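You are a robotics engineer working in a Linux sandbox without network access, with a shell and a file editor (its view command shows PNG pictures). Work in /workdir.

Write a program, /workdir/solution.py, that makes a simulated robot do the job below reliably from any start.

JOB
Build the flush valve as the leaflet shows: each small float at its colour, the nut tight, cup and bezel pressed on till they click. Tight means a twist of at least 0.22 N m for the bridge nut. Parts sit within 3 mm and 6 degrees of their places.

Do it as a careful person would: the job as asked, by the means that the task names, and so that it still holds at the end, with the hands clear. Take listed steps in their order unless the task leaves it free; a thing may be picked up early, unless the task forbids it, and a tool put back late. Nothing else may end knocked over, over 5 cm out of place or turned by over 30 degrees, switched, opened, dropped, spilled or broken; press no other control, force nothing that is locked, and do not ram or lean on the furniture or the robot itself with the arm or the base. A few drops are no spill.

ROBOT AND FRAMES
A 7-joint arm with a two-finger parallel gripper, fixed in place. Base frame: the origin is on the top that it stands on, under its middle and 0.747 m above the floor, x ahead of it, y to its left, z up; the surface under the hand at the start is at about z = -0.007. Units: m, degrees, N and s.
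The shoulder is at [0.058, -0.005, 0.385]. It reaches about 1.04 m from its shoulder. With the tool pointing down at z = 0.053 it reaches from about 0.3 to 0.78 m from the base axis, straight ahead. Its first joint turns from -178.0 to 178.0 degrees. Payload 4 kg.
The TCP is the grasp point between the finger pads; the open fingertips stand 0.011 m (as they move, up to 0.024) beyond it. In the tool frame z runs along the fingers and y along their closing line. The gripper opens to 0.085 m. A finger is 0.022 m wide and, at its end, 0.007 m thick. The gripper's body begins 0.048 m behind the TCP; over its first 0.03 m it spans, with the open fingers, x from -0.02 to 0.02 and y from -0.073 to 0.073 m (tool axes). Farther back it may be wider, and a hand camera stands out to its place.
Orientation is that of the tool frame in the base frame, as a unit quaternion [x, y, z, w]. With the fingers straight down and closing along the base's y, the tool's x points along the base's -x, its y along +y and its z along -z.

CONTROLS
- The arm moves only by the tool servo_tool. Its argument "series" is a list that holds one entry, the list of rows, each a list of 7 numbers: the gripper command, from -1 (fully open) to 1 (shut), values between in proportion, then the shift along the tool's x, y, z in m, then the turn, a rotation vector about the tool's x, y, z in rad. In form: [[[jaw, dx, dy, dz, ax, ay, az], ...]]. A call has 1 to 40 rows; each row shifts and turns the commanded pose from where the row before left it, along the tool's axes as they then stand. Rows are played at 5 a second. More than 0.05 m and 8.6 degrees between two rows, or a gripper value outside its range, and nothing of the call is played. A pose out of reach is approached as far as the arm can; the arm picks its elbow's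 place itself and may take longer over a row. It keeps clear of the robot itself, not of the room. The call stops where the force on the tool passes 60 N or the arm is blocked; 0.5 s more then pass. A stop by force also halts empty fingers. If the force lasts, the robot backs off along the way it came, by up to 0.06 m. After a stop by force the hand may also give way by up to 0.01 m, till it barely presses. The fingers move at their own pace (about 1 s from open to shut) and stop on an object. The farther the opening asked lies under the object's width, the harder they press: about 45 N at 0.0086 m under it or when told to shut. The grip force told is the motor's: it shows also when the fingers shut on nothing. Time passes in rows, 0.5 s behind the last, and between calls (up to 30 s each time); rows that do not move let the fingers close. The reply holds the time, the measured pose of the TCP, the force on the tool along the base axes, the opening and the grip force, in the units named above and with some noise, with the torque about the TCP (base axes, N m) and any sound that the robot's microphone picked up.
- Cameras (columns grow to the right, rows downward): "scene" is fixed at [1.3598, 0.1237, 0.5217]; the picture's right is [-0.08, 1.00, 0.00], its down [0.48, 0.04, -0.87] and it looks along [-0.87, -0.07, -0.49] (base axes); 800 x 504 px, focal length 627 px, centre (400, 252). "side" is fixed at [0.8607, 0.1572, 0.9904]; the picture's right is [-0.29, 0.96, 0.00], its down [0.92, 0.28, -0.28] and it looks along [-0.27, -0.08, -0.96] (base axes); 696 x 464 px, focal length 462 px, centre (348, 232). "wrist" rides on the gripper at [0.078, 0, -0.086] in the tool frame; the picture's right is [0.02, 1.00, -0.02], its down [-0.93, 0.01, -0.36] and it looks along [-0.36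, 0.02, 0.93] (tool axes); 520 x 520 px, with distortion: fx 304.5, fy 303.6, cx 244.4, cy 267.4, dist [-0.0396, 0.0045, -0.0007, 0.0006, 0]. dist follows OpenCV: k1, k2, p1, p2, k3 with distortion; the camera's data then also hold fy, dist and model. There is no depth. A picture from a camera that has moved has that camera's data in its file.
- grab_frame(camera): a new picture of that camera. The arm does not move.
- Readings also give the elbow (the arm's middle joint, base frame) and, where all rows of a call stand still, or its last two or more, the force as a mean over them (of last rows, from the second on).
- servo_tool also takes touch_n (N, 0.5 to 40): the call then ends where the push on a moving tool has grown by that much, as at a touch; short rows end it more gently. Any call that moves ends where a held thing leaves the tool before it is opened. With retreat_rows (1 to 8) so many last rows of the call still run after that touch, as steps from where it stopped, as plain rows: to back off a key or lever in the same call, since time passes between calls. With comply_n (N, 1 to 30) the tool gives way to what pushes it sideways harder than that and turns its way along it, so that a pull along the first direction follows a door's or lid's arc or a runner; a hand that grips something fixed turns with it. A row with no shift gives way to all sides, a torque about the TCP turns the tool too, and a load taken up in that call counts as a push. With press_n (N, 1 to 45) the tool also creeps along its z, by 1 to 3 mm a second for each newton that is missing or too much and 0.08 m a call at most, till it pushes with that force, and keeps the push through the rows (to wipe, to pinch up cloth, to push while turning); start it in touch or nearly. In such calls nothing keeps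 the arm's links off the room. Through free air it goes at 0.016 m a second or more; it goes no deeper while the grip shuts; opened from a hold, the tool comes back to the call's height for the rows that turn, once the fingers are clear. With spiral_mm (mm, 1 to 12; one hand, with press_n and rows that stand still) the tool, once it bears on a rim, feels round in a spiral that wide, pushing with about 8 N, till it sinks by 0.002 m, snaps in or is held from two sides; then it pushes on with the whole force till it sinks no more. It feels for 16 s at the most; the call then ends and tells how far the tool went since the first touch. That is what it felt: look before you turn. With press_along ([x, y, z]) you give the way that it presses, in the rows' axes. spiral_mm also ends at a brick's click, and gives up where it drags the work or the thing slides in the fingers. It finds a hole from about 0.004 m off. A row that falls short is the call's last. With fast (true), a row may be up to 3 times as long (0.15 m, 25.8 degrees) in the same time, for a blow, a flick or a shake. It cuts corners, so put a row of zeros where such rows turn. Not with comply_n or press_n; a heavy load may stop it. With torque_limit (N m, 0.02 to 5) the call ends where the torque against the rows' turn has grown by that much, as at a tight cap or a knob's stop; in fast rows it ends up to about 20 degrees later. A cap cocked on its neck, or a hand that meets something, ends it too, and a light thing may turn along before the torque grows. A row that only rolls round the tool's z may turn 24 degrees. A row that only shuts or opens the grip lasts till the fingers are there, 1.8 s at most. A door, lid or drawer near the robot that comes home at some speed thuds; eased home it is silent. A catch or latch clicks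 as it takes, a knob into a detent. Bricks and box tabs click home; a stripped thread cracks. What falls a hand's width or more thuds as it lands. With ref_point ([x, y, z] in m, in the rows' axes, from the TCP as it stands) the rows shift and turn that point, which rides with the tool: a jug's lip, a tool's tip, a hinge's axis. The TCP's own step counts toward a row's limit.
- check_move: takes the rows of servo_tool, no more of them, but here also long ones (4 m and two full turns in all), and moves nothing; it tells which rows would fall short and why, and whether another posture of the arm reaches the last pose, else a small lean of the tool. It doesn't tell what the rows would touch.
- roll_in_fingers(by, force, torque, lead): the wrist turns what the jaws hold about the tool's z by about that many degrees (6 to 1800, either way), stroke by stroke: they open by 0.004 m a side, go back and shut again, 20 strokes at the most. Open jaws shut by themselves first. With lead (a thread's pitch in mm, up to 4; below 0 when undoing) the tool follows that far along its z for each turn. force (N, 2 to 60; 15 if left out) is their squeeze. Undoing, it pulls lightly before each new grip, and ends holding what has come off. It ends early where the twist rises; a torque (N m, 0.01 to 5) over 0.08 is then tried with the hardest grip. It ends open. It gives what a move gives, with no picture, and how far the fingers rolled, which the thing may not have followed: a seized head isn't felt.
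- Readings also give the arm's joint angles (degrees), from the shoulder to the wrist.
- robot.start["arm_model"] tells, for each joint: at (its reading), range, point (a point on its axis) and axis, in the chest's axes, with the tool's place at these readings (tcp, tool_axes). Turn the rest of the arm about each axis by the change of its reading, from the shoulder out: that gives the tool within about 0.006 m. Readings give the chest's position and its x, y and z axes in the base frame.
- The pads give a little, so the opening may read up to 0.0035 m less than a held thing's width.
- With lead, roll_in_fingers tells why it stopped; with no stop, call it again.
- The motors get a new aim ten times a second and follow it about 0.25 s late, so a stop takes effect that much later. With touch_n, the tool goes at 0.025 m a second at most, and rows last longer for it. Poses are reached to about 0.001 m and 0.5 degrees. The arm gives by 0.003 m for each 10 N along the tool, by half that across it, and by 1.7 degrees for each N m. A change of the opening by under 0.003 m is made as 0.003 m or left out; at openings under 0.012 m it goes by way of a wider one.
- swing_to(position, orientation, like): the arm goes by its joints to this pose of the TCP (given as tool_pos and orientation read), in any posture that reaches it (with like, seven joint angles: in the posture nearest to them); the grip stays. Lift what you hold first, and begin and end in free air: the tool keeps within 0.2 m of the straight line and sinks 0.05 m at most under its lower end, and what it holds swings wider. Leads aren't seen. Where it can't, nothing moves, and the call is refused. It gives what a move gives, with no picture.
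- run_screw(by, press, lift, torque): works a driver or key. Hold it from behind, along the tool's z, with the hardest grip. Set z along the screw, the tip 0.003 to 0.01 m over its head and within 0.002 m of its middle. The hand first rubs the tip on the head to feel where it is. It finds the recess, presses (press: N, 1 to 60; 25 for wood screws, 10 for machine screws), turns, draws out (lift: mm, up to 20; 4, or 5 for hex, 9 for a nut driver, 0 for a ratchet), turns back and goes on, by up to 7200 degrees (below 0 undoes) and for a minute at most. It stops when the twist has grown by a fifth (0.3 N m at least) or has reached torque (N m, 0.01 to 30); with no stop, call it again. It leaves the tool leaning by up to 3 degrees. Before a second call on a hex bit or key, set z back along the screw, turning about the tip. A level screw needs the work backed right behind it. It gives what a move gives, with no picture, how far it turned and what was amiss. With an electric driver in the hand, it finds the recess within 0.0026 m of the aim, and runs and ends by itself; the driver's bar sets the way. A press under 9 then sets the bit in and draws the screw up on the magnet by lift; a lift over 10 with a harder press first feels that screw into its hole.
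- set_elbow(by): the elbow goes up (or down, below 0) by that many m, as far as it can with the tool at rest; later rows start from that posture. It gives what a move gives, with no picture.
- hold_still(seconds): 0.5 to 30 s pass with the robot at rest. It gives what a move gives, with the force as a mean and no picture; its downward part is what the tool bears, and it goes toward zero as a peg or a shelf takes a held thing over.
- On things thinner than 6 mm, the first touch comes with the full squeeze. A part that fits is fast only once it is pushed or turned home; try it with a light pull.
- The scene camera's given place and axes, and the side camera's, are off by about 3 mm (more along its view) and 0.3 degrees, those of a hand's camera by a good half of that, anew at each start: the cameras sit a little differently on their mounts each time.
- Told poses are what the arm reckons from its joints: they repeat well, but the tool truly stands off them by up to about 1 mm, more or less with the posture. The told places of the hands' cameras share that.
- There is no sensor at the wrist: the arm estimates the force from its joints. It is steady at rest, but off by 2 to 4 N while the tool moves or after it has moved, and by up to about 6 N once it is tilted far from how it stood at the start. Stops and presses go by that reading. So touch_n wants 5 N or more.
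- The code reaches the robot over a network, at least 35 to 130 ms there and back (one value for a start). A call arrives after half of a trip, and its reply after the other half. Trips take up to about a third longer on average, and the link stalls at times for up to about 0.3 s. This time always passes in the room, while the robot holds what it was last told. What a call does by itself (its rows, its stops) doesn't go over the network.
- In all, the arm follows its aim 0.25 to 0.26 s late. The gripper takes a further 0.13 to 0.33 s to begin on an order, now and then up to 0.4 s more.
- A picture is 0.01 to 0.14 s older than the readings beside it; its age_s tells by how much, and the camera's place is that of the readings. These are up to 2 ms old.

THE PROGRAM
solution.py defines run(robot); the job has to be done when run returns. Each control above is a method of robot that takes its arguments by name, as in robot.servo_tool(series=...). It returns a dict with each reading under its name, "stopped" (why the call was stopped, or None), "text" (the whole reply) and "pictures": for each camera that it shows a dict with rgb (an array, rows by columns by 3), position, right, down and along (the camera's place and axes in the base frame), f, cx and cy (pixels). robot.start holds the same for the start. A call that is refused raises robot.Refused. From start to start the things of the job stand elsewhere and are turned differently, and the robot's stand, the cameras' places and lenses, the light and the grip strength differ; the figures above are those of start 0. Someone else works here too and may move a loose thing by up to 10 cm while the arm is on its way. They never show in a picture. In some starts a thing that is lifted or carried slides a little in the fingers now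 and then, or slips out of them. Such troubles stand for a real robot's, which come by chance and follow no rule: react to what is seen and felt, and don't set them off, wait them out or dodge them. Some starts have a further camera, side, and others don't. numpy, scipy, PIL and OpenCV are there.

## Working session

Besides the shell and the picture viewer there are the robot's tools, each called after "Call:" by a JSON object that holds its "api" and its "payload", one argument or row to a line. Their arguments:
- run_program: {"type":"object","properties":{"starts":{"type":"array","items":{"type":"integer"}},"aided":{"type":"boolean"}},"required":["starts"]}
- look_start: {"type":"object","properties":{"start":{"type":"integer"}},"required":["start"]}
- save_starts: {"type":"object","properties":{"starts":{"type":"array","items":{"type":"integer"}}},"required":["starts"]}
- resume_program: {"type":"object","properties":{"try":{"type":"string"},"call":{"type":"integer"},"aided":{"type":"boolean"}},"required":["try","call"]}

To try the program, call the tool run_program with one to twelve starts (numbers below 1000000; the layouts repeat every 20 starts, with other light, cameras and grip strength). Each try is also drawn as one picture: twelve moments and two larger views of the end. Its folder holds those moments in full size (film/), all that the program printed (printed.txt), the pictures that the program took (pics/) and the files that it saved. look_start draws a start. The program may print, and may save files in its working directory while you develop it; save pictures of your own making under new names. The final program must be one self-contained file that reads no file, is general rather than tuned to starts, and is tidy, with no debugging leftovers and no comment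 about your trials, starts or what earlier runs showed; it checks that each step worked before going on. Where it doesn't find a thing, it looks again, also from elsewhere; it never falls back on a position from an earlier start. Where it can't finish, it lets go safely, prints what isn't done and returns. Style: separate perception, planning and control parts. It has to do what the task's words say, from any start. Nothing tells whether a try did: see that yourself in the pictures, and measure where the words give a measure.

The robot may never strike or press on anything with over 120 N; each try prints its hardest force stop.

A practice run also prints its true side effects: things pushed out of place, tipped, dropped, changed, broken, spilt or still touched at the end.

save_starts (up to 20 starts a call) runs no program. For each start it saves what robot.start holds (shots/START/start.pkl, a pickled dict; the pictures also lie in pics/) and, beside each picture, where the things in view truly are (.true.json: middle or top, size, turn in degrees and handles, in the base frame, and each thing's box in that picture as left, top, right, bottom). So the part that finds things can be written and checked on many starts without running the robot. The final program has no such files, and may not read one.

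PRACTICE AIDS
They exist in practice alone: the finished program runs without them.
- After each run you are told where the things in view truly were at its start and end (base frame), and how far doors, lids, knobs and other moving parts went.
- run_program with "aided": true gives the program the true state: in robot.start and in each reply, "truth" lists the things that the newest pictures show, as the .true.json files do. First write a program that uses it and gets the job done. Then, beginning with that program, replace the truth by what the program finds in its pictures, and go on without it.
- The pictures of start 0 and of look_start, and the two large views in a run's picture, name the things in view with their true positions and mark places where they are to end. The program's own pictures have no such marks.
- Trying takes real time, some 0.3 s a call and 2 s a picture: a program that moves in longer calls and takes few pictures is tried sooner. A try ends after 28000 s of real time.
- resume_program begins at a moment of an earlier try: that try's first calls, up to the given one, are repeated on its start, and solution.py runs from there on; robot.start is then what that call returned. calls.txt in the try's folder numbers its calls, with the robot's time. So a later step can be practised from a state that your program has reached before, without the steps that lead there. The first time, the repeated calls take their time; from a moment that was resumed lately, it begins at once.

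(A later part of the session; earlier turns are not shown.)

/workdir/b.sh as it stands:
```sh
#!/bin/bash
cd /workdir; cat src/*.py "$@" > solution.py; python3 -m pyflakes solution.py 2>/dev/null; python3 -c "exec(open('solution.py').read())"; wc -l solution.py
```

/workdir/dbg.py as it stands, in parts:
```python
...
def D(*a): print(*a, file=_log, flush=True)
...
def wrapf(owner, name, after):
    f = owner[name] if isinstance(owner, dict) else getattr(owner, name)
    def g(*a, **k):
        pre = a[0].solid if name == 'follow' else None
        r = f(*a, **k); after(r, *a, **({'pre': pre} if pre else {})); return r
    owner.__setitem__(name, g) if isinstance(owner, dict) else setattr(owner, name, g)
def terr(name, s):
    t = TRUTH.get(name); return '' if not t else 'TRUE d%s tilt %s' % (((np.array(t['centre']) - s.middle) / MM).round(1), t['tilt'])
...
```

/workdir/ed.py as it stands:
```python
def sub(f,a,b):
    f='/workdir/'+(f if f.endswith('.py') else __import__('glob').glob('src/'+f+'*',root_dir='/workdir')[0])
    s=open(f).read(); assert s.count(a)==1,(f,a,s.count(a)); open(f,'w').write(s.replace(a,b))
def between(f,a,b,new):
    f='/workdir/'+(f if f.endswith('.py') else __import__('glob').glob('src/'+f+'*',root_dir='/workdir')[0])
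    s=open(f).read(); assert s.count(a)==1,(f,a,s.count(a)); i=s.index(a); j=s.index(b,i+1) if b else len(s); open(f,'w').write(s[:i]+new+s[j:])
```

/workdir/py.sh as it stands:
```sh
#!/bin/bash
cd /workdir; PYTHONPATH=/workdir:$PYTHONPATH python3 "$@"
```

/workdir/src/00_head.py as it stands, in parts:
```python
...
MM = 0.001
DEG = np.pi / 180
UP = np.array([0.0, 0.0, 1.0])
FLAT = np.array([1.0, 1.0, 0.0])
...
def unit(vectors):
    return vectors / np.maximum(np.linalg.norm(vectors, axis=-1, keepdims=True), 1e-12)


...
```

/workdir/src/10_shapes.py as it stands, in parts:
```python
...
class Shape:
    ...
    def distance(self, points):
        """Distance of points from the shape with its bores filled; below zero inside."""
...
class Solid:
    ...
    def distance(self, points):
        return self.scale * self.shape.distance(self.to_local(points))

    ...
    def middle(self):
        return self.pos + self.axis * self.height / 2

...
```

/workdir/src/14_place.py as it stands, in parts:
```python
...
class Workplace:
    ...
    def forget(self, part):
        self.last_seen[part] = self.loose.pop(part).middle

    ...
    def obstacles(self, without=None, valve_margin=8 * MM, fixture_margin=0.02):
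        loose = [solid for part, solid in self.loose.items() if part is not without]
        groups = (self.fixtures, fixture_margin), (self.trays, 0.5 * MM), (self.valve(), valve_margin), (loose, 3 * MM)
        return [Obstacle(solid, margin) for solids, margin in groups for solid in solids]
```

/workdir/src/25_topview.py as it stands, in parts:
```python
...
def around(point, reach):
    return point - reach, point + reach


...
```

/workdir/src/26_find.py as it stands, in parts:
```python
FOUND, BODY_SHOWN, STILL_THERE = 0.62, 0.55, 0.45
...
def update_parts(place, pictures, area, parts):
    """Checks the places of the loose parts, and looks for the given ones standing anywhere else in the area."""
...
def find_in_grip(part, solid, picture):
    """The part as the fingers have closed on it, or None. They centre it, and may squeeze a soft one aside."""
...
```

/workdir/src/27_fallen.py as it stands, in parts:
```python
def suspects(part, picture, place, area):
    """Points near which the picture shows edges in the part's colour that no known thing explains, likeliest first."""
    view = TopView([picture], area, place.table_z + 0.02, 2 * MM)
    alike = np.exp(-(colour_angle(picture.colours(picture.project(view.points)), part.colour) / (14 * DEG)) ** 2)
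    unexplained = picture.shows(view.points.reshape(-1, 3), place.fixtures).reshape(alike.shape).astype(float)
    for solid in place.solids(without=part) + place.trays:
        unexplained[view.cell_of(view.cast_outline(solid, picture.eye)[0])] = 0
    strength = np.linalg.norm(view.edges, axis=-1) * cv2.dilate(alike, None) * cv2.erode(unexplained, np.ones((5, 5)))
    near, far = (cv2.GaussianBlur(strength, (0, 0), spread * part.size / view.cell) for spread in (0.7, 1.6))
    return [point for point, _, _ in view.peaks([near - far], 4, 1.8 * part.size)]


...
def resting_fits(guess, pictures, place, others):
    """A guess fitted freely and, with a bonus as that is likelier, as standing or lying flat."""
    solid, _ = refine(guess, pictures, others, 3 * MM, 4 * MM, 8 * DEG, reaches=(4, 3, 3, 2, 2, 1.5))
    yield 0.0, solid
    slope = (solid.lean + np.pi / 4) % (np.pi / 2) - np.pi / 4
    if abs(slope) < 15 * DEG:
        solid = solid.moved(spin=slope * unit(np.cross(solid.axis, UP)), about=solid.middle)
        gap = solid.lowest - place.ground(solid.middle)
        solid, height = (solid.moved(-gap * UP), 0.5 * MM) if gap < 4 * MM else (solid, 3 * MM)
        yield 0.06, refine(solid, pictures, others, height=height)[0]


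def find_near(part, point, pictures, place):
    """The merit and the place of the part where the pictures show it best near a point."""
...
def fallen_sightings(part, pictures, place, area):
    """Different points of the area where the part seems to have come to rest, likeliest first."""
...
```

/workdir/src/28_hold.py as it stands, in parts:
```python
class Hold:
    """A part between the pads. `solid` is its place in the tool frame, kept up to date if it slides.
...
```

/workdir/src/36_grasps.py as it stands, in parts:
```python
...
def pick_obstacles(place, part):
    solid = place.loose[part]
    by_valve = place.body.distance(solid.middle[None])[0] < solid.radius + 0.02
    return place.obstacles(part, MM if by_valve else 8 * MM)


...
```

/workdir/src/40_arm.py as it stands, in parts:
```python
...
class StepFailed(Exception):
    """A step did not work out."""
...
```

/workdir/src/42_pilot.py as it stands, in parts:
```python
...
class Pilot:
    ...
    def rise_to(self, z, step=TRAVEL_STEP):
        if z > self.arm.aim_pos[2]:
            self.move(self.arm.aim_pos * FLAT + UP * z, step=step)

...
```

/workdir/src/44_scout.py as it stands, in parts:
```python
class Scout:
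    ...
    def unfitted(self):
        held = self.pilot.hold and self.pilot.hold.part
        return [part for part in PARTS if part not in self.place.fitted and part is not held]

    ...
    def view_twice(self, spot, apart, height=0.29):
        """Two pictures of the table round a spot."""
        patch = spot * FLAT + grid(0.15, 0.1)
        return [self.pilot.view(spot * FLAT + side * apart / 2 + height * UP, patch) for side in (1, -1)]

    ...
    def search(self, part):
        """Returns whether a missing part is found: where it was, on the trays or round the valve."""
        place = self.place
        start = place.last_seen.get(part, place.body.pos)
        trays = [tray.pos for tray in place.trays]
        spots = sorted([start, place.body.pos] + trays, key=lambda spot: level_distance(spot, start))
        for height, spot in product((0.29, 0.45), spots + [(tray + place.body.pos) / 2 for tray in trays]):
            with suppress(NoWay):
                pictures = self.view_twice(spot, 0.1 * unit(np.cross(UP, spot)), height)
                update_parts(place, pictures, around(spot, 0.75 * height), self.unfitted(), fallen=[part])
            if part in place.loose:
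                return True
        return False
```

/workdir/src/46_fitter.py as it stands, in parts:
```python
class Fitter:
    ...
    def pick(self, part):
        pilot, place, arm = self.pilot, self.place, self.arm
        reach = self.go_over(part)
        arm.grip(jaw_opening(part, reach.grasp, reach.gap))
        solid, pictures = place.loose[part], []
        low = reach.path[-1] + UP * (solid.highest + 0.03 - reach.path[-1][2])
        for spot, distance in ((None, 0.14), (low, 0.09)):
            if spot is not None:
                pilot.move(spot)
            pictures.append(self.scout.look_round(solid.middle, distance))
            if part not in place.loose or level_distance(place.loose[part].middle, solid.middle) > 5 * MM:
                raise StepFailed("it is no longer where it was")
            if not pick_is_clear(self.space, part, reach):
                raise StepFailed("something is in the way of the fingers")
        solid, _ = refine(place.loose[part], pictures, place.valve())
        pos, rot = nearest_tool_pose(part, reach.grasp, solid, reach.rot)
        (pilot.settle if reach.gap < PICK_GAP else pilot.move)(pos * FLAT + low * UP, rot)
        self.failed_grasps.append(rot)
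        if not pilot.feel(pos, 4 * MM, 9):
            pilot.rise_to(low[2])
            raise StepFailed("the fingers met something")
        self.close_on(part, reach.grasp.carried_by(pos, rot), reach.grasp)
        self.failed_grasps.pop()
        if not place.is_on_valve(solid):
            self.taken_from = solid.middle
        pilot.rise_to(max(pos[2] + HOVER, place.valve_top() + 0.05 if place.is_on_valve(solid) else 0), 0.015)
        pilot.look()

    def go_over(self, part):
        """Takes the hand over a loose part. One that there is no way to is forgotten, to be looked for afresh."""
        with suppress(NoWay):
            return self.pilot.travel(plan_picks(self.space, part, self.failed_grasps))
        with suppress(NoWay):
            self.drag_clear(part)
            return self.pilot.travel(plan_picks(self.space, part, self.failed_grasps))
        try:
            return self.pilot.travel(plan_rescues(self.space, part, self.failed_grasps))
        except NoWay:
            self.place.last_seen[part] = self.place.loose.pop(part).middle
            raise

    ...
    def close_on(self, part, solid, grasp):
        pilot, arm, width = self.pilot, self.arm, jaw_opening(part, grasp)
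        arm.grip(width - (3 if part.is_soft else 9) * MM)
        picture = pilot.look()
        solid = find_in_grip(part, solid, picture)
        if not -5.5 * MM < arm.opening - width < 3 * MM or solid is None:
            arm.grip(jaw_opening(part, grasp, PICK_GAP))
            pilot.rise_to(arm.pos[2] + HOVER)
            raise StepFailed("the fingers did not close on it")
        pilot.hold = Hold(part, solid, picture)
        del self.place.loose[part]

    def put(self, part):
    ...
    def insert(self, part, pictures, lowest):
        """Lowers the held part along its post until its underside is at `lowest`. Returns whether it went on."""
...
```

```bash
cd /workdir && cat src/11_kit.py src/12_hand.py && cat xdrop2.py && cat /tmp/cfg.py
```

```text
@dataclass(eq=False)
class Part:
    """A part of the kit. Its sizes are millimetres at the kit's nominal size.

    post: what it goes onto, the tube or the rod at a colour mark. entry and seat: the height of its underside
    over the body's where it first meets the valve, and where it ends. width and grip_height: how wide it is
    where the pads take it, and how far down on it they reach. best_tilt: the hand's tilt that suits it best.
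    run: how far over its seat it rests until it is screwed or pressed home.
    """
    name: str
    shape: Shape
    colour: tuple
    post: str
    entry: float
    seat: float
    width: float
    grip_height: float
    best_tilt: float = 30 * DEG
    fastening: str = "loose"
    run: float = 0.0
    is_soft: bool = False

    @property
    def size(self):
        """How far it reaches from its middle, in metres."""
        return np.hypot(self.shape.radius, self.shape.height / 2)

    @property
    def is_round(self):
        return not len(self.shape.boxes)

    @property
    def fits_either_way_up(self):
        return len(self.shape.tubes) < 2


def turned(*tubes, **further):
    return Shape(tubes=[(0, 0, *tube) for tube in tubes], **further)


ROD_OFFSET, ROD_TOP, SHOULDER_TOP, NECK_TOP, CUP_TOP, RING_TOP = 50, 140, 122, 168, 186, 199
NUT_PITCH, TIGHT_TORQUE = 1.5, 0.22
BODY = Shape(
    tubes=[(0, 0, 0, 30.9, 16, 31.7), (0, 0, 0, 12.9, 31.7, SHOULDER_TOP, 0.01), (0, 0, 0, 10, SHOULDER_TOP, 165, 0.01),
           (-ROD_OFFSET, 0, 0, 2.9, 33, 135, 0.01), (ROD_OFFSET, 0, 0, 2.9, 33, 135, 0.01)],
    boxes=[(-78, 78, -58.2, 58.2, 0.8, 16, 5), (-61.4, 61.4, -11.5, 11.5, 16, 33, 2.5)],
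    circles=[(0, 0, NECK_TOP, 8.7), (-ROD_OFFSET, 0, 139.8, 1.9), (ROD_OFFSET, 0, 139.8, 1.9)])
PLATE, PLATE_COLOUR = Shape(boxes=[(-78, 78, -58, 58, 0, 12)]), (88, 118, 148)
BRIDGE = Shape(boxes=[(-62, 62, -19, 19, 0, 9)], circles=[(0, 0, 9, 10.7), (-50, 0, 9, 3.7), (50, 0, 9, 3.7)])
PARTS = [
    Part("valve seal", turned((13.9, 27.8, 0, 3.4), (13.9, 17.6, 3.4, 12.5)), colour=(150, 66, 54),
         post="tube", entry=NECK_TOP, seat=32, width=36, grip_height=4.6, best_tilt=38 * DEG, is_soft=True),
    Part("valve piston", turned((13.7, 27, 0, 4.7), (13.7, 21.8, 4.7, 25.6)), colour=(140, 153, 156),
         post="tube", entry=NECK_TOP, seat=45, width=44, grip_height=8),
    Part("main float", turned((13.7, 25.8, 0, 39.4)), colour=(68, 120, 190),
         post="tube", entry=NECK_TOP, seat=71, width=52, grip_height=16),
    Part("short float stop", turned((3.5, 8, 0, 19.2)), colour=(210, 210, 192),
         post="orange", entry=ROD_TOP, seat=32, width=16, grip_height=5),
    Part("long float stop", turned((3.5, 8, 0, 45.6)), colour=(210, 210, 192),
         post="green", entry=ROD_TOP, seat=32, width=16, grip_height=20),
    Part("full flush float", turned((3.5, 14.9, 0, 27.4)), colour=(212, 133, 60),
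         post="orange", entry=ROD_TOP, seat=52, width=30, grip_height=8),
    Part("half flush float", turned((3.5, 14.9, 0, 27.4)), colour=(84, 153, 98),
         post="green", entry=ROD_TOP, seat=78, width=30, grip_height=8),
    Part("valve bridge", BRIDGE, colour=(230, 236, 237),
         post="tube", entry=NECK_TOP, seat=SHOULDER_TOP, width=38, grip_height=2.5, best_tilt=0),
    Part("bridge nut", turned((10.5, 20, 0, 13.2)), colour=(228, 211, 83),
         post="tube", entry=NECK_TOP, seat=131, width=40, grip_height=3, best_tilt=0, fastening="screwed", run=5),
    Part("button cup", turned((0, 21.2, 0, 15.3), (21.15, 24.05, 15.3, 29)), colour=(192, 197, 193),
         post="tube", entry=NECK_TOP, seat=156.5, width=48, grip_height=13, fastening="pressed", run=2),
    Part("ring button", turned((9.55, 20.1, 0, 25)), colour=(88, 93, 86),
         post="tube", entry=CUP_TOP, seat=172, width=40.4, grip_height=15),
    Part("centre button", turned((0, 8.7, 0, 34)), colour=(65, 153, 154),
         post="tube", entry=RING_TOP, seat=171.5, width=17.5, grip_height=21),
    Part("button bezel", turned((24.5, 28, 0, 13), (21.3, 27.8, 13, 14.9)), colour=(215, 195, 100),
         post="tube", entry=CUP_TOP, seat=176, width=57, grip_height=3, fastening="pressed", run=2),
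]
CUP, RING_BUTTON, CENTRE_BUTTON, BEZEL = PARTS[-4:]
# The parts that are aimed by the topmost fitted part, since that hides much of the body.
GUIDES = {RING_BUTTON: CUP, CENTRE_BUTTON: RING_BUTTON, BEZEL: CENTRE_BUTTON}
# The wide, close-fitting parts, which may need a twist to get over a rim.
CLOSE_FITS = (RING_BUTTON, BEZEL)
LEAFLET = Shape(boxes=[(-210, 210, 0, 297, -1, 0), (-190, 190, 0, 210, -140, 0)])
LEAFLET_SLOPE = 62 * DEG
ROBOT_STAND = Shape(boxes=[(-130, 130, -130, 210, 0, 100)],
                    tubes=[(60, 0, 0, 50, 100, 430), (-30, 160, 0, 32, 100, 900)])
TRAY_FLOOR, TRAY_RIM, TRAY_HALF_SIZES = 4 * MM, 12 * MM, ((0.09, 0.122), (0.122, 0.16))


def tray_rim(half_width, half_length):
    """The four walls of a tray."""
    x, y, top = half_width / MM, half_length / MM, TRAY_RIM / MM
    return Shape(boxes=[(-x, x, -y, 5 - y, 0, top), (-x, x, y - 5, y, 0, top),
                        (-x, 5 - x, -y, y, 0, top), (x - 5, x, -y, y, 0, top)])


FULL_OPENING = 85 * MM
PAD_HALF_WIDTH = 11 * MM
# The palm, the box behind it, the camera on its bracket and the wrist's sensor bar (mm, tool frame).
PALM_BOX = (-20, 20, -24, 24, -78, -48)
HAND_BOXES = [PALM_BOX, (-21, 21, -43, 43, -100, -62), (-54, -28, -26, 26, -119, -81),
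              (36, 70, -10, 10, -124, -98), (62, 101, -18, 18, -116, -79), (30, 80, -48, 48, -163, -137)]


def tip_reach(opening):
    """How far the fingertips stand beyond the TCP; they swing forward on their links as they close."""
    return float(np.sqrt(57.15 ** 2 - (opening / MM / 2 - 5) ** 2) - 32.2) * MM


def finger_boxes(opening):
    """The pads with their links, in millimetres in the tool frame."""
    half, tip = opening / MM / 2, tip_reach(opening) / MM
    boxes = []
    finger = [(11.3, half, half + 7.5, tip - 37.5, tip), (7.5, half + 6, half + 14, tip - 40, tip - 7),
              (19.5, half + 1, half + 14, tip - 60, tip - 37), (13.5, half + 12, half + 31, tip - 60, tip - 42),
              (19.5, 20, max(half + 32, 64), -90, tip - 58)]
    for width, inner, outer, back, front in finger:
        boxes += [(-width, width, inner, outer, back, front), (-width, width, -outer, -inner, back, front)]
    return boxes


def pad_outline(opening):
    """The edges of the fully opened pads as the hand's camera sees them."""
    lines = []
    for side in (-1, 1):
        face, strip_in, strip_out = (side * (opening / MM / 2 + depth) for depth in (0, 1.28, 6.34))
        lines += [((11, strip_in, -26), (11, strip_in, 6)), ((11, strip_out, -26), (11, strip_out, 6)),
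                  ((11, strip_in, -26.5), (11, strip_out, -26.5)), ((10.5, face, 8.1), (10.5, strip_out, 8.1)),
                  ((-7, face, 11.3), (7, face, 11.3)), ((-11.3, face, -25), (-11.3, face, 6))]
    return Shape(lines=lines)

_dropped = set(); _rng = [None]; _mode = [None]; _moves = [0]
def _drop(pilot):
    arm, part = pilot.arm, pilot.hold.part; _dropped.add(part); jaw = arm.jaw; mode, _mode[0] = _mode[0], None
    at = pilot.place.body.to_local(pilot.held().pos)
    arm.grip(min(arm.opening + 0.012, FULL_OPENING)); arm.jaw = jaw; arm.play([[0] * 6] * 3)
    try: pilot.look()
    finally:
        arm.frame('scene'); t = TRUTH[part.name]
        print('DROP', part.name, mode, 'from', (at / MM).round(), 'to', (pilot.place.body.to_local(np.array(t['centre'])) / MM).round(), 'tilt', t['tilt'], _n[0])
_put = Fitter.put
def put(self, part):
    _rng[0] = _rng[0] or np.random.default_rng(int(self.place.scale * 1e7) % 1000000)
    _mode[0] = _rng[0].choice(MODES) if part not in _dropped and _rng[0].random() < SHARE else None
    _dropped.add(part); _moves[0] = 0
    try: return _put(self, part)
    finally: _mode[0] = None
Fitter.put = put
_follow = Pilot.follow
def follow(self, way):
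    if _mode[0] == 'travel' and self.hold:
        k = _rng[0].integers(1, len(way[0])); _follow(self, (way[0][:k], way[1][:k])); _drop(self); way = way[0][k:], way[1][k:]
    _follow(self, way)
Pilot.follow = follow
_move = Pilot.move
def move(self, *a, **k):
    _move(self, *a, **k); _moves[0] += 1
    if self.hold and _mode[0] == 'move%d' % _moves[0]: _drop(self)
Pilot.move = move
wrapf(G, 'plan_rescues', lambda r, *a: print('RESCUE', len(r), _n[0]))
MODES = ['travel', 'travel', 'move1', 'move2', 'move3']; SHARE = 1.0
```

```bash
cd /workdir && cat dbg.py && cat fd.py fe.sh && cat sm.sh lg.sh ed.py
```

```text
import pickle, time, traceback
np.set_printoptions(precision=2, suppress=True, linewidth=200)
_log = open('log.txt', 'w'); _n = [0]; TRUTH = {}; _tag = ['']; _pl = [None]
def D(*a): print(*a, file=_log, flush=True)
_call = Arm.call
def call(self, control, **k):
    try: r = _call(self, control, **k); _n[0] += 1
    except self.robot.Refused as e: D('  REFUSED', control, e); raise
    extra = ','.join('%s=%s' % (a, b) for a, b in k.items() if a not in ('series', 'position', 'orientation', 'like'))
    st = (r['stopped'] or '').replace('the force on the tool changed by as much as was asked', 'TOUCH')[:90]
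    D('  #%d' % _n[0], control[:5], extra, 'p', (self.pos / MM).round(1), 'e', ((self.pos - self.aim_pos) / MM).round(1), 'F', self.force, 'Mz', r['moment'][2], 'w %.1f/%.0f' % (self.opening / MM, self.reply['finger_force']), st, r.get('heard') or '')
    if self.let_go and _pl[0].hold: print('LETGO', _tag[0], _n[0])
    if r.get('heard') and r['heard'] != 'snap': print('HEARD', r['heard'], _n[0])
    return r
Arm.call = call
def frame(self, camera):
    r = self.robot.grab_frame(camera=camera); _n[0] += 1
    TRUTH.update({t['name']: t for t in r.get('truth') or []})
    who = [f.name for f in traceback.extract_stack() if f.name in ('overview', 'study_body', 'study_tray', 'search', 'follow_body', 'pick', 'close_on', 'put', 'insert', 'withdraw', 'approach', 'view_post', 'study_buttons')]
    tag = (who[-1] if who else '') + ' ' + _tag[0]
    with open('pics.pkl', 'ab') as f: pickle.dump((_n[0], camera, r['pictures'][camera], self.opening, dict(TRUTH), tag, state()), f)
    D('  #%d' % _n[0], 'picture', tag, 't=%.0f' % self.reply['time_s'])
    return r['pictures'][camera]
Arm.frame = frame
def state():
    P = _pl[0]; pl = P.place; so = lambda s: s and (s.pos, s.rot, s.scale)
    return dict(table_z=pl.table_z, scale=pl.scale, body=so(pl.body), posts=dict(pl.posts), loose={p.name: so(s) for p, s in pl.loose.items()}, fitted=[p.name for p in pl.fitted],
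                trays=[(t.shape.boxes.max((0, 2))[:2], t.pos, t.rot) for t in pl.trays], leaflet=[so(o) for o in pl.fixtures[1:]], mount=(P.mount.eye, P.mount.axes),
                hold=P.hold and (P.hold.part.name, so(P.hold.solid), so(P.hold.looks), P.hold.support), joints=P.arm.joints, arm=(P.arm.pos, P.arm.rot), told=mean_pose(P.mount.told))
def wrapf(owner, name, after):
    f = owner[name] if isinstance(owner, dict) else getattr(owner, name)
    def g(*a, **k):
        pre = a[0].solid if name == 'follow' else None
        r = f(*a, **k); after(r, *a, **({'pre': pre} if pre else {})); return r
    owner.__setitem__(name, g) if isinstance(owner, dict) else setattr(owner, name, g)
def terr(name, s):
    t = TRUTH.get(name); return '' if not t else 'TRUE d%s tilt %s' % (((np.array(t['centre']) - s.middle) / MM).round(1), t['tilt'])
G = globals(); _mb = measure_body
wrapf(Pilot, '__init__', lambda r, s, robot: (_pl.__setitem__(0, s), pickle.dump(robot.start, open('start.pkl', 'wb'))))
wrapf(Pilot, 'travel', lambda r, s, R: D('travel n=%d cost %.1f tilt %.0f gap %.0f q' % (len(R), r.cost, np.degrees(np.arcsin(r.rot[2, 0])), r.gap / MM), np.degrees(s.arm.joints).round()))
wrapf(Pilot, 'change_posture', lambda r, *a: print('SWING', _n[0]))
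wrapf(Fitter, 'push_down', lambda r, *a: print('PUSH', _n[0]))
wrapf(Fitter, 'drag_clear', lambda r, *a: print('DRAG', _n[0]))
wrapf(Scout, 'survey', lambda r, s: (D('survey scale %.3f z %.1f' % (s.place.scale, s.place.table_z / MM), s.place.posts), (len(s.place.loose), len(s.place.trays), len(s.place.fixtures)) != (13, 2, 2) and print('SURVEY', len(s.place.loose), len(s.place.trays), len(s.place.fixtures))))
wrapf(G, 'measure_body', lambda r, pl, P: D('body', len(P), (r[1].values[:3] / MM), (r[1].values[3:] / DEG), 'sup %.2f' % r[1].support))
wrapf(G, 'find_on_post', lambda r, part, P, pl: D('on post', part.name, (r[0].pos - pl.seat(part).pos) / MM, 'lean %.1f sup %.2f' % (r[0].lean / DEG, r[1].support), terr(part.name, pl.seat(part))))
wrapf(G, 'update_parts', lambda r, pl, *a: D('parts seen', len(r), 'known', len(pl.loose), 'missing', [p.name for p in a[2] if p not in pl.loose], [(p.name, terr(p.name, s)) for p, s in r.items() if p.name in TRUTH and np.linalg.norm(TRUTH[p.name]['centre'] - s.middle) > 0.004]))
wrapf(Hold, 'follow', lambda r, h, P, pre: D('hold', r, 'sup %.2f/%.2f' % (h.fit(h.looks, P, 0.1)[1], h.support), '' if pre is h.solid else 'SLID %s %.1f' % ((h.solid.middle - pre.middle) @ pre.rot / MM, turn_vector(h.solid.rot @ pre.rot.T)[1] / DEG), terr(h.part.name, h.solid.carried_by(P.hand.pos, P.hand.rot))))
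wrapf(Pilot, 'feel', lambda r, s, *a: s.hold and D('felt', r, 'part at', (s.place.body.to_local(s.held().pos) / MM).round(1)))
wrapf(G, 'measure_fitted', lambda r, part, P, pl: D('fitted', part.name, len(P), r / MM, terr(part.name, pl.seat(part))))
def _lr(P, s, *a):
    v = share_in_view(s.place.body, [P], s.place.valve()[1:])
    if v > 0.1: D('bodyinview %.2f' % v, 'sup %.2f shown %.0f' % (lambda f: (f.support, f.shown))(_mb(s.place, [P])[1]))
wrapf(Scout, 'look_round', _lr)
_fit = Fitter.fit
def fit(self, part): _tag[0] = part.name; D('=====', part.name, 'cpu %.0f' % time.process_time()); _fit(self, part)
Fitter.fit = fit
_init = StepFailed.__init__
StepFailed.__init__ = lambda s, m: (D('FAILED', m), _init(s, m + ' #%d' % _n[0]))[0]
"""Collects pairs of search pictures in which the missing part is in view."""
from hv import *
import hv
def collect(pats):
    out=[]
    for run in sorted(sum([glob.glob('/workdir/runs/'+p) for p in pats],[])):
        try: R=load(run.split('/')[-1])
        except Exception as e: continue
        ks=[k for k in R if R[k][5].startswith('search') and R[k][1]=='wrist' and len(R[k])>6 and 'arm' in R[k][6]]; seen={}
        for a,b in zip(ks[::2],ks[1::2]):
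            name=R[a][5][7:]; t=R[b][4].get(name)
            if not t or b-a>6: continue
            held=[k for k in R if k<a and R[k][5]=='close_on '+name]
            if held and np.linalg.norm(np.subtract(R[held[-1]][4][name]['centre'],t['centre']))<0.002 or t['centre'][2]>0.07 or t['centre'][2]<-0.1: continue
            P=[mk(R[a]),mk(R[b])]; c=np.array(t['centre']); pl=place_of(R[a][6]); spot=(P[0].eye+P[1].eye)/2
            vis=all(p.shows(c[None],pl.valve(),15)[0] for p in P) and np.abs(c-spot)[:2].max()<0.7*spot[2]
            key=(name,tuple(c.round(2)),vis); seen[key]=seen.get(key,0)+1
            if seen[key]<=(2 if vis else 1):
                for p in P: del p.smooth
                out.append((run[-12:]+' %d'%a,name,P,R[a][6],t,vis))
    return out
class cases:
    def __init__(self): self.C=pickle.load(open('/tmp/fallen.pkl','rb'))
    def __len__(self): return len(self.C)
    def __getitem__(self,k):
        c=list(self.C[k]); c[2]=[copy.copy(p) for p in c[2]]
        for p in c[2]: p.smooth=cv2.GaussianBlur(p.rgb.astype(np.float32),(0,0),0.7)
        return c
if __name__=='__main__':
    C=collect(sys.argv[1:]); pickle.dump(C,open('/tmp/fallen.pkl','wb'))
    print(len(C),sum(c[5] for c in C))
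    for c in C:
        if c[5]: print(c[0],c[1],c[4]['tilt'],'h %.2f'%c[2][0].eye[2],end=' | ')
cd /workdir; export OMP_NUM_THREADS=1 OPENBLAS_NUM_THREADS=1
(./py.sh fe.py 0 > /tmp/a0 & ./py.sh fe.py 1 > /tmp/a1; wait); cat /tmp/a0 /tmp/a1 | sort -n > $1
for w in " ok " ok-none MISS OFF FALSE; do echo -n "$w $(grep -c "$w" $1); "; done; awk '{s+=$NF} END{print s/NR " s"}' $1
#!/bin/bash
for r in "$@"; do echo -n "$r"; grep -E "=====|^body |^on post|^hold|^felt|snap|roll_|FAILED" runs/$r/log.txt | sed -E 's/ +/ /g; s/ \]/]/' | awk '/=====/{printf "\n%s: ", $2" "$3; next} /^body/{printf "b%s ", $NF; next} /^hold/{printf "h%s%s ", $4, ($5=="SLID"?"SLID":""); next} /^felt/{printf "[%s %s ", substr($2,1,1), $NF; next} /snap/{printf "SNAP %s ", $3; next} /roll_/{printf "ROLL "; next} /FAILED/{printf "FAIL "; next} /^on post/{for(i=1;i<=NF;i++) if($i=="sup") printf "P%s(%s %s) ", $(i+1), $(i-3), $(i-1)}' | sed -E 's/([^0-9])0\./\1./g'; echo; done
#!/bin/bash
# lg.sh run from to
sed -n "/$2/,/$3/p" runs/$1/log.txt | sed -E 's/stopped in row ([0-9]+): the force on the tool changed by as much as was asked[^|]*/TOUCH\1/g; s/np.float64//g; s/, .press_along.: \[[^]]*\]//; s/  +/ /g; s/\[ /[/g' | cut -c1-${4:-260}
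def sub(f,a,b):
    f='/workdir/'+(f if f.endswith('.py') else __import__('glob').glob('src/'+f+'*',root_dir='/workdir')[0])
    s=open(f).read(); assert s.count(a)==1,(f,a,s.count(a)); open(f,'w').write(s.replace(a,b))
def between(f,a,b,new):
    f='/workdir/'+(f if f.endswith('.py') else __import__('glob').glob('src/'+f+'*',root_dir='/workdir')[0])
    s=open(f).read(); assert s.count(a)==1,(f,a,s.count(a)); i=s.index(a); j=s.index(b,i+1) if b else len(s); open(f,'w').write(s[:i]+new+s[j:])
```

```bash
cd /workdir && cat > /tmp/e.py <<'EOF'
import sys; sys.path.insert(0,'/workdir')
from ed import *
between('44','            with suppress(NoWay):\n                pictures = self.view_twice(spot, 0.1', None, '''            with suppress(NoWay):
                self.search_round(part, spot, height)
            if part in place.loose:
                return True
        return False

    def search_round(self, part, spot, height):
        """Looks for a part round a spot. What seems to be the part has to show in two more pictures as well."""
        place, area = self.place, around(spot, 0.75 * height)
        pictures = self.view_twice(spot, 0.1 * unit(np.cross(UP, spot)), height)
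        update_parts(place, pictures, area, [other for other in self.unfitted() if other is not part])
        for point in fallen_sightings(part, pictures, place, area)[:2]:
            closer = self.view_twice(point, 0.18 * unit(point * FLAT), 0.25)
            merit, solid = find_near(part, point, closer + pictures, place)
            if merit > FOUND:
                place.loose[part] = solid
                return
''')
sub('46','''            self.place.last_seen[part] = self.place.loose.pop(part).middle
''','''            self.place.forget(part)
''')
sub('46','''            pilot.rise_to(low[2])
            raise StepFailed("the fingers met something")''','''            pilot.rise_to(low[2])
            place.forget(part)
            raise StepFailed("the fingers met something")''')
sub('46','''        solid = find_in_grip(part, solid, picture)
        if not''','''        solid = find_in_grip(part, solid, picture)
        self.place.forget(part)
        if not''')
sub('46','''        pilot.hold = Hold(part, solid, picture)
        del self.place.loose[part]
''','''        pilot.hold = Hold(part, solid, picture)
''')
sub('36','''    solid = place.loose[part]
    by_valve = place.body.distance(solid.middle[None])[0] < solid.radius + 0.02
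    return place.obstacles(part, MM if by_valve else 8 * MM)
''','''    """What a pick has to keep clear of. It may come closer to the valve or a fixture if the part lies right by it."""
    solid = place.loose[part]
    to_valve, *to_fixtures = (each.distance(solid.middle[None])[0] for each in (place.body, *place.fixtures))
    by_valve, by_fixture = to_valve < solid.radius + 0.02, min(to_fixtures) < solid.radius + 0.06
    return place.obstacles(part, MM if by_valve else 8 * MM, 3 * MM if by_fixture else 0.02)
''')
sub('27','if abs(slope) < 15 * DEG:','if abs(slope) < 11 * DEG:')
sub('27','[near - far], 4, 1.8','[near - far], 5, 1.8')
EOF
python3 /tmp/e.py && ./b.sh && cat fe.py && time sh fe.sh /tmp/o1.txt; grep -vE " ok |ok-none" /tmp/o1.txt
```

```text
2300 solution.py
import time
from fd import *
def judge(part,s,t,vis):
    if s is None: return 'MISS' if vis else 'ok-none'
    e=np.linalg.norm(s.middle-t['centre'])/MM; l=s.lean/DEG; dl=abs(l-t['tilt'])
    if part.fits_either_way_up: dl=min(dl,abs(180-l-t['tilt']))
    return ('ok' if e<3 and dl<6 else 'OFF' if e<25 else 'FALSE')+' e %.1f lean %.0f'%(e,l)
if __name__=='__main__':
    C=cases(); ks=range(int(sys.argv[1]),len(C),2) if len(sys.argv)==2 else map(int,sys.argv[2:])
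    for k in ks:
        tag,name,P,st,t,vis=C[k]; pl=place_of(st); part=NAME[name]; spot=(P[0].eye+P[1].eye)/2; t0=time.process_time(); pl.loose.pop(part,None)
        if k+1==len(C) or tag[:3] not in ('048','049') or C.C[k+1][1]!=name or int(C.C[k+1][0].split()[1])-int(tag.split()[1])>6: continue
        m,s=0,None; pts=fallen_sightings(part,P,pl,around(spot,0.75*spot[2]))
        for p in pts[:2]:
            m,s=find_near(part,p,C[k+1][2]+P,pl)
            if m>FOUND: break
        print(k,tag,name,'tilt',t['tilt'],'z %.0f'%((t['centre'][2]-pl.table_z)/MM),'n',len(pts),judge(part,s,t,vis),'m %.2f'%m,'%.0fs'%(time.process_time()-t0),flush=True)
 ok  58; ok-none 0; MISS 1; OFF 1; FALSE 3; 9.80952 s
125 049_start329 119 short float stop tilt 0 z 24 n 2 FALSE e 225.4 lean 90 m 0.54 15s
127 049_start329 145 long float stop tilt 107 z 14 n 1 OFF e 3.1 lean 90 m 0.95 7s
141 049_start330 331 centre button tilt 0 z 21 n 1 FALSE e 191.5 lean 79 m 0.27 10s
142 049_start330 335 centre button tilt 0 z 21 n 1 FALSE e 185.5 lean 56 m 0.24 13s
196 049_start334 266 button cup tilt 0 z 19 n 1 MISS m 0.00 23s
real	5m16.960s
user	10m19.893s
sys	0m0.962s
```

```bash
cd /workdir && grep -n "search_round" src/44_scout.py && sed -i "s/'study_tray', 'search', /'study_tray', 'search', 'search_round', /" dbg.py && cat >> dbg.py <<'EOF'
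wrapf(G, 'fallen_sightings', lambda r, part, *a: D('sightings', [(p / MM).round() for p in r], part.name in TRUTH and (np.array(TRUTH[part.name]['centre']) / MM).round()))
wrapf(Scout, 'search', lambda r, s, part: D('SEARCHED', part.name, r, r and ('lean %.0f' % (s.place.loose[part].lean / DEG), terr(part.name, s.place.loose[part]))))
EOF
./b.sh dbg.py /tmp/cfg.py xdrop2.py
```

```text
150:                self.search_round(part, spot, height)
155:    def search_round(self, part, spot, height):
2393 solution.py
```

Call:
{"api": "run_program", "payload": {
  "starts": [320],
  "aided": true
}}

```text
start 320: the program ran to its end; ended at 1673 s after 440 calls; force stops 0; side effects: none; picture: runs/050_start320/film.png
truly, at the start (base frame, m): flush valve body middle [0.599, 0.032, 0.074], turned -130.0 degrees; valve seal middle [0.857, -0.123, 0.003], turned 142.0 degrees; valve piston middle [0.277, 0.209, 0.009], turned -69.0 degrees; main float middle [0.789, -0.04, 0.016], turned 149.0 degrees; long float stop middle [0.426, 0.266, 0.019], turned 138.0 degrees; half flush float middle [0.659, -0.186, 0.01], turned -45.0 degrees; short float stop middle [0.721, -0.121, 0.006], turned 167.0 degrees; full flush float middle [0.736, -0.255, 0.01], turned 147.0 degrees; valve bridge middle [0.276, 0.108, 0.001], turned -37.0 degrees; ring button middle [0.413, 0.193, 0.009], turned 120.0 degrees; centre button middle [0.722, -0.16, 0.013], turned -21.0 degrees; bridge nut middle [0.358, 0.118, 0.003], turned -59.0 degrees; button cup middle [0.789, -0.177, 0.011], turned 69.0 degrees; button bezel middle [0.339, 0.291, 0.004], turned -25.0 degrees; flush valve leaflet middle [0.408, -0.29, 0.125], turned 145.0 degrees; float tray middle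 [0.76, -0.167, -0.002], turned 142.0 degrees
truly, at the end (base frame, m): flush valve body middle [0.599, 0.032, 0.074], turned -130.0 degrees; valve seal middle [0.599, 0.032, 0.108], turned 65.0 degrees; valve piston middle [0.277, 0.209, 0.009], turned -69.0 degrees; main float middle [0.789, -0.04, 0.016], turned 149.0 degrees; long float stop middle [0.426, 0.266, 0.019], turned 138.0 degrees; half flush float middle [0.659, -0.186, 0.01], turned -45.0 degrees; short float stop middle [0.721, -0.121, 0.006], turned 167.0 degrees; full flush float middle [0.736, -0.255, 0.01], turned 147.0 degrees; valve bridge middle [0.276, 0.108, 0.001], turned -37.0 degrees; ring button middle [0.413, 0.193, 0.009], turned 120.0 degrees; centre button middle [0.722, -0.16, 0.013], turned -21.0 degrees; bridge nut middle [0.358, 0.118, 0.003], turned -59.0 degrees; button cup middle [0.789, -0.177, 0.011], turned 69.0 degrees; button bezel middle [0.339, 0.291, 0.004], turned -25.0 degrees
HEARD thud 36
DROP valve seal move2 from [-42.  51. 189.] to [-45.  54.  20.] tilt 0 40
valve seal: it slipped out of the fingers #39; trying again
LETGO valve seal 72
valve seal: it is not on its post #99; trying again
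valve seal: it is not on its post #177; trying again
valve seal: it is not on its post #251; trying again
valve seal: it is stuck on its post #329; trying again
valve seal: it is stuck on its post #351; trying again
valve seal: it is stuck on its post #373; trying again
valve seal: it is stuck on its post #395; trying again
valve seal: it is stuck on its post #417; trying again
Stopped: it is stuck on its post #439. Not done: valve seal, valve piston, main float, short float stop, long float stop, full flush float, half flush float, valve bridge, bridge nut, button cup, ring button, centre button, button bezel.
```

```bash
cd /workdir && ./lg.sh 050_start320 '#40 ' '#130 ' 200
```

```text
 #40 picture put valve seal t=105
 #41 servo p [511.6 23.5 194.6] e [-0.1 0. 0.1] F [-0.2 -1.6 1.2] Mz 0.13 w 32.0/0 
travel n=101 cost 0.8 tilt 10 gap 0 q [-21. 36. -26. 105. 8. 39. 69.]
 #42 servo p [511.7 23.5 194.7] e [0. 0. 0.2] F [-0.3 -1.5 1.2] Mz 0.13 w 85.3/0 
 #43 picture search_round valve seal t=113
 #44 servo p [526.6 46.3 195.1] e [-0. 0.4 0.6] F [-0.2 -1. 1.9] Mz 0.03 w 85.3/0 
travel n=98 cost 0.8 tilt 10 gap 0 q [37. 40. 38. 102. -19. 44. -68.]
 #45 picture search_round valve seal t=118
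parts seen 4 known 12 missing [] []
sightings [array([530., 32., 13.])] [531. 32. 12.]
 #46 servo p [544.6 63.2 167. ] e [0.2 0.5 0. ] F [-1.2 0.6 0.7] Mz 0.11 w 85.3/0 
travel n=63 cost 0.6 tilt 0 gap 0 q [16. 41. 13. 97. -12. 44. -12.]
 #47 picture search_round valve seal t=144
 #48 servo p [422.5 5.7 138.9] e [0. -0.3 0.3] F [0.6 -0.5 0.6] Mz 0.14 w 85.3/0 
travel n=68 cost 2.7 tilt 30 gap 0 q [-55. 48. -44. 131. 10. 6. 74.]
 #49 picture search_round valve seal t=149
SEARCHED valve seal True ('lean 0', 'TRUE d[0.5 -0.1 -0.6] tilt 0')
 #50 servo p [526.6 36.8 116.1] e [0.3 0.5 -0.2] F [-0.7 -0.5 1.4] Mz 0.19 w 85.3/0 
travel n=106 cost 7.5 tilt 38 gap 6 q [7. 52. -28. 120. -83. -57. 21.]
 #51 servo p [526.6 36.7 115.9] e [0.3 0.4 -0.4] F [-0.5 -0.6 1.5] Mz 0.19 w 47.3/0 
 #52 picture pick valve seal t=165
parts seen 0 known 13 missing [] []
bodyinview 0.84 sup 0.72 shown 429
 #53 servo p [526.5 36.6 48. ] e [0.2 0.3 -0.6] F [0.6 0.3 1.2] Mz -0.04 w 47.3/0 
 #54 picture pick valve seal t=167
parts seen 0 known 13 missing [] []
bodyinview 0.44 sup 0.75 shown 318
 #55 servo p [526.5 36.5 48.1] e [0.2 -0.1 -0.5] F [0.5 0.3 1.2] Mz -0.03 w 47.3/0 
 #56 servo touch_n=9 p [527.1 36.2 35.2] e [0.8 -0.4 -0.8] F [-0.9 -2. -0.1] Mz 0.25 w 47.3/0 
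 #57 servo p [526.2 37.1 39.5] e [0. 0. 0.] F [0.2 1. 5.5] Mz -0.15 w 29.9/2 
 #58 picture close_on valve seal t=172
 #59 servo p [526.3 36.3 112.5] e [0. 0. 0.] F [1.7 -0.2 -0.6] Mz -0.28 w 32.0/1 
 #60 picture pick valve seal t=174
hold True sup 0.28/0.41 TRUE d[0.3 2.5 -4. ] tilt 3
 #61 servo p [583.8 100.2 208.2] e [0.1 0.9 0.1] F [-0.3 -1.4 -0.7] Mz 0.05 w 32.0/0 
travel n=32 cost 2.7 tilt 38 gap 0 q [9. 44. -33. 107. -99. -60. 46.]
 #62 servo p [583.9 100.1 208.3] e [0.2 0.8 0.2] F [-0.3 -1.5 -0.7] Mz 0.06 w 32.0/0 
 #63 picture put valve seal t=179
hold True sup 0.30/0.41 TRUE d[0.1 1.6 -3.8] tilt 3
body 1 [-0.01 0.18 -0.1 ] [0.08 0.01 -0.01 0. ] sup 0.84
 #64 servo p [532.6 38.7 207.7] e [0.4 0.6 -0.4] F [1.7 -0.2 -0.3] Mz -0.09 w 32.0/1 
 #65 picture put valve seal t=182
hold True sup 0.29/0.41 TRUE d[0.8 2. -4.2] tilt 3
body 1 [-0.24 0.14 -0.05] [0.02 -0. -0. 0. ] sup 0.78
body 2 [-0.05 0.14 -0.21] [0.04 0.01 0. 0.01] sup 0.81
 #66 servo p [596.8 36.7 207.4] e [0.3 0.3 -0.7] F [0.1 -0.1 -0.5] Mz -0.01 w 32.0/1 
 #67 servo touch_n=7 p [596.9 36.9 193.1] e [0.4 0.5 -0. ] F [-0.2 -0.9 1.1] Mz 0.09 w 32.0/1 
felt True part at [0.5 -0.1 173.2]
 #68 picture insert valve seal t=186
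hold True sup 0.31/0.41 TRUE d[0.5 1.6 -3.6] tilt 3
body 3 [0. 0.01 -0.24] [-0. 0.01 0. 0.01] sup 0.79
 #69 servo p [596.4 37.1 189. ] e [-0.1 0.7 -0.6] F [1.3 0.1 -0.4] Mz 0.05 w 32.0/1 
 #70 servo p [596.7 36.5 189. ] e [0.1 0.6 -0.6] F [0.8 -1.6 1.6] Mz 0.06 w 32.0/1 
 #71 servo touch_n=6 p [597.1 37. 184.7] e [0.5 1.1 -0.4] F [1.2 -0.2 2. ] Mz -0.02 w 32.0/0 
felt True part at [0.7 -0.2 164.5]
 #72 servo touch_n=7 p [597.8 36.8 143.6] e [0. 0. 0.] F [0. 0.3 2. ] Mz 0.03 w 32.3/2 stopped in row 16: the held thing left the tool; the commanded pose is now the measured on 
 #73 picture insert valve seal t=197
hold True sup 0.34/0.41 TRUE d[0.6 1.7 -1.2] tilt 6
 #74 servo touch_n=7 p [597.6 36.6 143.5] e [0. 0. 0.] F [1. 0.8 4. ] Mz 0.06 w 32.6/3 
felt True part at [0.9 -0.9 122. ]
 #75 servo p [596.3 35.5 141.4] e [0. 0. 0.] F [1.3 -1.9 -0.8] Mz 0.11 w 42.5/0 
 #76 servo p [596.7 35.8 206.7] e [0.4 0.3 1.2] F [0.4 -1.2 0. ] Mz -0.21 w 42.5/0 
 #77 servo p [596.4 35.8 205.6] e [0.1 0.3 0.1] F [-0.1 -1.1 -0.4] Mz -0.11 w 85.3/0 
 #78 servo p [583.6 99.6 205.1] e [-0.2 1.3 -0.4] F [0.8 -2.1 -0.2] Mz -0.04 w 85.3/0 
 #79 picture withdraw valve seal t=205
 #80 servo p [532. 37.3 205.3] e [-0.3 0.2 -0.2] F [0.1 -1.5 0.3] Mz -0.01 w 85.3/0 
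 #81 picture withdraw valve seal t=207
body 1 [-0.02 0.08 -0.06] [0.04 -0.02 -0.01 0. ] sup 0.71
body 2 [0.04 0.07 -0.18] [0.05 -0.01 -0.01 0.01] sup 0.74
on post valve seal [1.36 1.28 85.31] lean 4.8 sup 0.53 TRUE d[1.9 1.9 85.1] tilt 6
 #82 servo p [528.3 98.9 190.4] e [-0.4 0.4 -0.8] F [1.2 -0.7 0.6] Mz 0.07 w 85.3/0 
travel n=94 cost 0.7 tilt 40 gap 0 q [14. 45. -32. 114. -99. -63. 32.]
 #83 picture view_post valve seal t=210
 #84 servo p [601.9 17.6 222.9] e [0.2 0.4 0.4] F [0.2 0.4 2. ] Mz -0.09 w 85.3/0 
travel n=77 cost 1.1 tilt 0 gap 0 q [-27. 56. -60. 80. -131. -72. 114.]
 #85 picture view_post valve seal t=213
body 4 [-0.04 0.02 -0.34] [-0.05 -0.02 -0. 0.03] sup 0.68
on post valve seal [1.29 1.38 85.22] lean 5.4 sup 0.70 TRUE d[1.9 1.9 85.1] tilt 6
 #86 servo p [599.2 33. 205.1] e [0.1 0.9 -0.4] F [0.3 -1.1 1.4] Mz 0.18 w 85.3/0 
travel n=63 cost 2.2 tilt 0 gap 0 q [-25. 57. -59. 82. -130. -70. 111.]
 #87 picture approach valve seal t=217
body 1 [-0.04 0.09 -0.15] [-0.21 -0.02 -0. -0. ] sup 0.65
 #88 servo p [599.2 33. 205.1] e [0.1 0.9 -0.4] F [0.4 -1.2 1.4] Mz 0.18 w 29.9/0 
 #89 servo touch_n=12 p [599.4 32.4 138.5] e [0. 0. 0.] F [-0.9 -0.8 3. ] Mz 0.08 w 30.3/2 stopped in row 38: TOUCH; the commanded pose now lies on the row's line, as far along as t 
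 #90 servo p [599.6 32.6 204.9] e [0.2 0.2 -0.6] F [0.1 0.8 -0.8] Mz -0.08 w 29.9/0 
 #91 servo p [599.6 32.7 204.7] e [0.2 0.3 -0.8] F [0. 0.9 -0.7] Mz -0.08 w 85.3/0 
 #92 servo p [576.1 92.9 205.3] e [0. 0.9 -0.2] F [-0.3 -2.4 1.2] Mz -0.03 w 85.3/0 
 #93 picture withdraw valve seal t=232
 #94 servo p [536. 23.2 205. ] e [-0.1 0.4 -0.5] F [-0.9 0.7 -0.6] Mz -0.05 w 85.3/0 
 #95 picture withdraw valve seal t=234
body 1 [-0.5 -0. -0.03] [-0. -0.03 0.02 0. ] sup 0.69
body 2 [-0.39 0.08 -0.1 ] [0.05 -0.04 0.02 0.02] sup 0.63
on post valve seal [0.9 -0.19 82.6 ] lean 1.8 sup 0.34 TRUE d[1.3 -0.2 82.1] tilt 19
 #96 servo p [528.1 99. 190.7] e [-0.1 0.4 -0.5] F [0.9 -1. 0.9] Mz -0.06 w 85.3/0 
travel n=94 cost 0.8 tilt 40 gap 0 q [12. 46. -36. 114. -98. -66. 32.]
 #97 picture view_post valve seal t=238
 #98 servo p [601.5 17.9 222.1] e [0.3 0.6 -0.4] F [-1.2 2.1 -0.4] Mz 0.06 w 85.3/0 
travel n=77 cost 1.1 tilt 0 gap 0 q [-28. 57. -63. 80. -129. -73. 112.]
 #99 picture view_post valve seal t=241
body 4 [0.11 0.08 -0.21] [-0.05 -0.03 0. 0.07] sup 0.65
on post valve seal [0.64 -0.63 79.51] lean 3.0 sup 0.34 TRUE d[1.2 -0.3 82.1] tilt 19
FAILED it is not on its post
 #100 servo p [553.2 99. 184.4] e [-0.4 0.9 -0.6] F [-0.4 -1.1 -0.4] Mz 0.07 w 85.3/0 
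travel n=96 cost 0.9 tilt 20 gap 0 q [-17. 48. -55. 111. -102. -50. 83.]
 #101 picture search_round valve seal t=246
 #102 servo p [590. 44.7 193.8] e [0.1 0.4 -0.7] F [-0.3 -2.3 1.5] Mz 0.11 w 85.3/0 
travel n=92 cost 1.1 tilt 10 gap 0 q [-16. 53. -49. 86. -128. -67. 58.]
 #103 picture search_round valve seal t=250
parts seen 0 known 12 missing [] []
sightings [] [600. 32. 112.]
 #104 servo p [552.9 98.5 184. ] e [-0.2 0.1 -1. ] F [-0.6 -0.7 -0.3] Mz -0.08 w 85.3/0 
travel n=96 cost 0.9 tilt 20 gap 0 q [-17. 48. -55. 111. -102. -51. 83.]
 #105 picture search_round valve seal t=274
 #106 servo p [589.8 44.3 193.5] e [0.4 -0.3 -1. ] F [-1.2 -0.3 -0.2] Mz 0.02 w 85.3/0 
travel n=92 cost 1.1 tilt 10 gap 0 q [-15. 52. -48. 86. -128. -66. 58.]
 #107 picture search_round valve seal t=277
parts seen 0 known 12 missing [] []
sightings [] [600. 32. 112.]
 #108 servo p [736.6 -91.9 184.7] e [1.2 0.5 -0.3] F [-0.7 0.2 0.9] Mz -0.04 w 85.3/0 
travel n=50 cost 1.1 tilt 20 gap 0 q [-27. 62. -52. 72. -112. -58. 114.]
 #109 picture search_round valve seal t=301
 #110 servo p [714.8 -189.4 185.1] e [0.9 0.7 0.1] F [0.7 0.9 0.4] Mz -0.12 w 85.3/0 
travel n=53 cost 1.1 tilt 20 gap 0 q [-38. 62. -54. 74. -111. -56. 123.]
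 #111 picture search_round valve seal t=303
parts seen 6 known 12 missing [] []
sightings [] [600. 32. 112.]
 #112 servo p [300.8 242.1 177.7] e [0. 0. 0.] F [0.9 0.6 0.4] Mz -0.07 w 85.3/0 
travel n=87 cost 1.7 tilt 30 gap 0 q [35. 46. -53. 126. -109. -70. 12.]
 #113 picture search_round valve seal t=329
 #114 servo p [342. 195. 194.6] e [0.5 0.2 0.1] F [-0.9 -0.4 1.1] Mz 0.0 w 85.3/0 
travel n=85 cost 1.2 tilt 10 gap 0 q [2. 42. -61. 120. -124. -58. 23.]
 #115 picture search_round valve seal t=332
parts seen 6 known 12 missing [] []
sightings [] [600. 32. 112.]
 #116 servo p [418.6 173. 185.2] e [0.3 0.9 0.2] F [-1.7 -1.7 0.7] Mz 0.12 w 85.3/0 
travel n=100 cost 1.1 tilt 20 gap 0 q [-4. 45. -62. 126. -99. -57. 54.]
 #117 picture search_round valve seal t=355
 #118 servo p [455.5 116.1 194.6] e [-0.2 0.7 0.1] F [0.2 -0.5 0. ] Mz 0.0 w 85.3/0 
travel n=100 cost 0.9 tilt 10 gap 0 q [-14. 46. -59. 111. -121. -60. 45.]
 #119 picture search_round valve seal t=358
parts seen 6 known 12 missing [] []
sightings [] [600. 32. 112.]
 #120 servo p [648.7 10.4 185. ] e [0. 0. 0.] F [-2.4 -0.5 0.2] Mz 0.07 w 85.3/0 
travel n=86 cost 0.9 tilt 20 gap 0 q [-23. 56. -56. 92. -105. -59. 91.]
 #121 picture search_round valve seal t=381
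 #122 servo p [663.3 -54.9 195.3] e [-0.1 0.4 0.8] F [-1.8 0.2 0.5] Mz 0.09 w 85.3/0 
travel n=87 cost 0.9 tilt 10 gap 0 q [-23. 60. -53. 70. -123. -74. 73.]
 #123 picture search_round valve seal t=384
parts seen 5 known 12 missing [] []
sightings [] [600. 32. 112.]
 #124 servo p [577.4 123.9 344.9] e [-0.3 0.2 -0.1] F [0.9 1.2 -1. ] Mz -0.05 w 85.3/0 
travel n=99 cost 1.1 tilt 20 gap 0 q [-5. 43. -58. 78. -126. -87. 65.]
 #125 picture search_round valve seal t=407
 #126 servo p [574.7 39.8 355.3] e [0.5 0.7 0.8] F [0.5 0.9 1.3] Mz 0.0 w 85.3/0 
travel n=97 cost 0.9 tilt 10 gap 0 q [-23. 42. -65. 79. -132. -84. 79.]
 #127 picture search_round valve seal t=409
parts seen 6 known 12 missing [] []
sightings [array([624., 27., 53.])] [600. 32. 112.]
 #128 servo p [634.6 35.7 167.3] e [-0.4 0.7 0.3] F [-0.4 0.6 0.4] Mz 0.1 w 85.3/0 
travel n=43 cost 2.8 tilt 0 gap 0 q [-25. 68. -68. 74. -117. -77. 138.]
 #129 picture search_round valve seal t=438
 #130 servo p [529.6 30.1 135.6] e [-0.6 -0.2 -0.1] F [-0.5 0.1 0. ] Mz 0.06 w 85.3/0 
```

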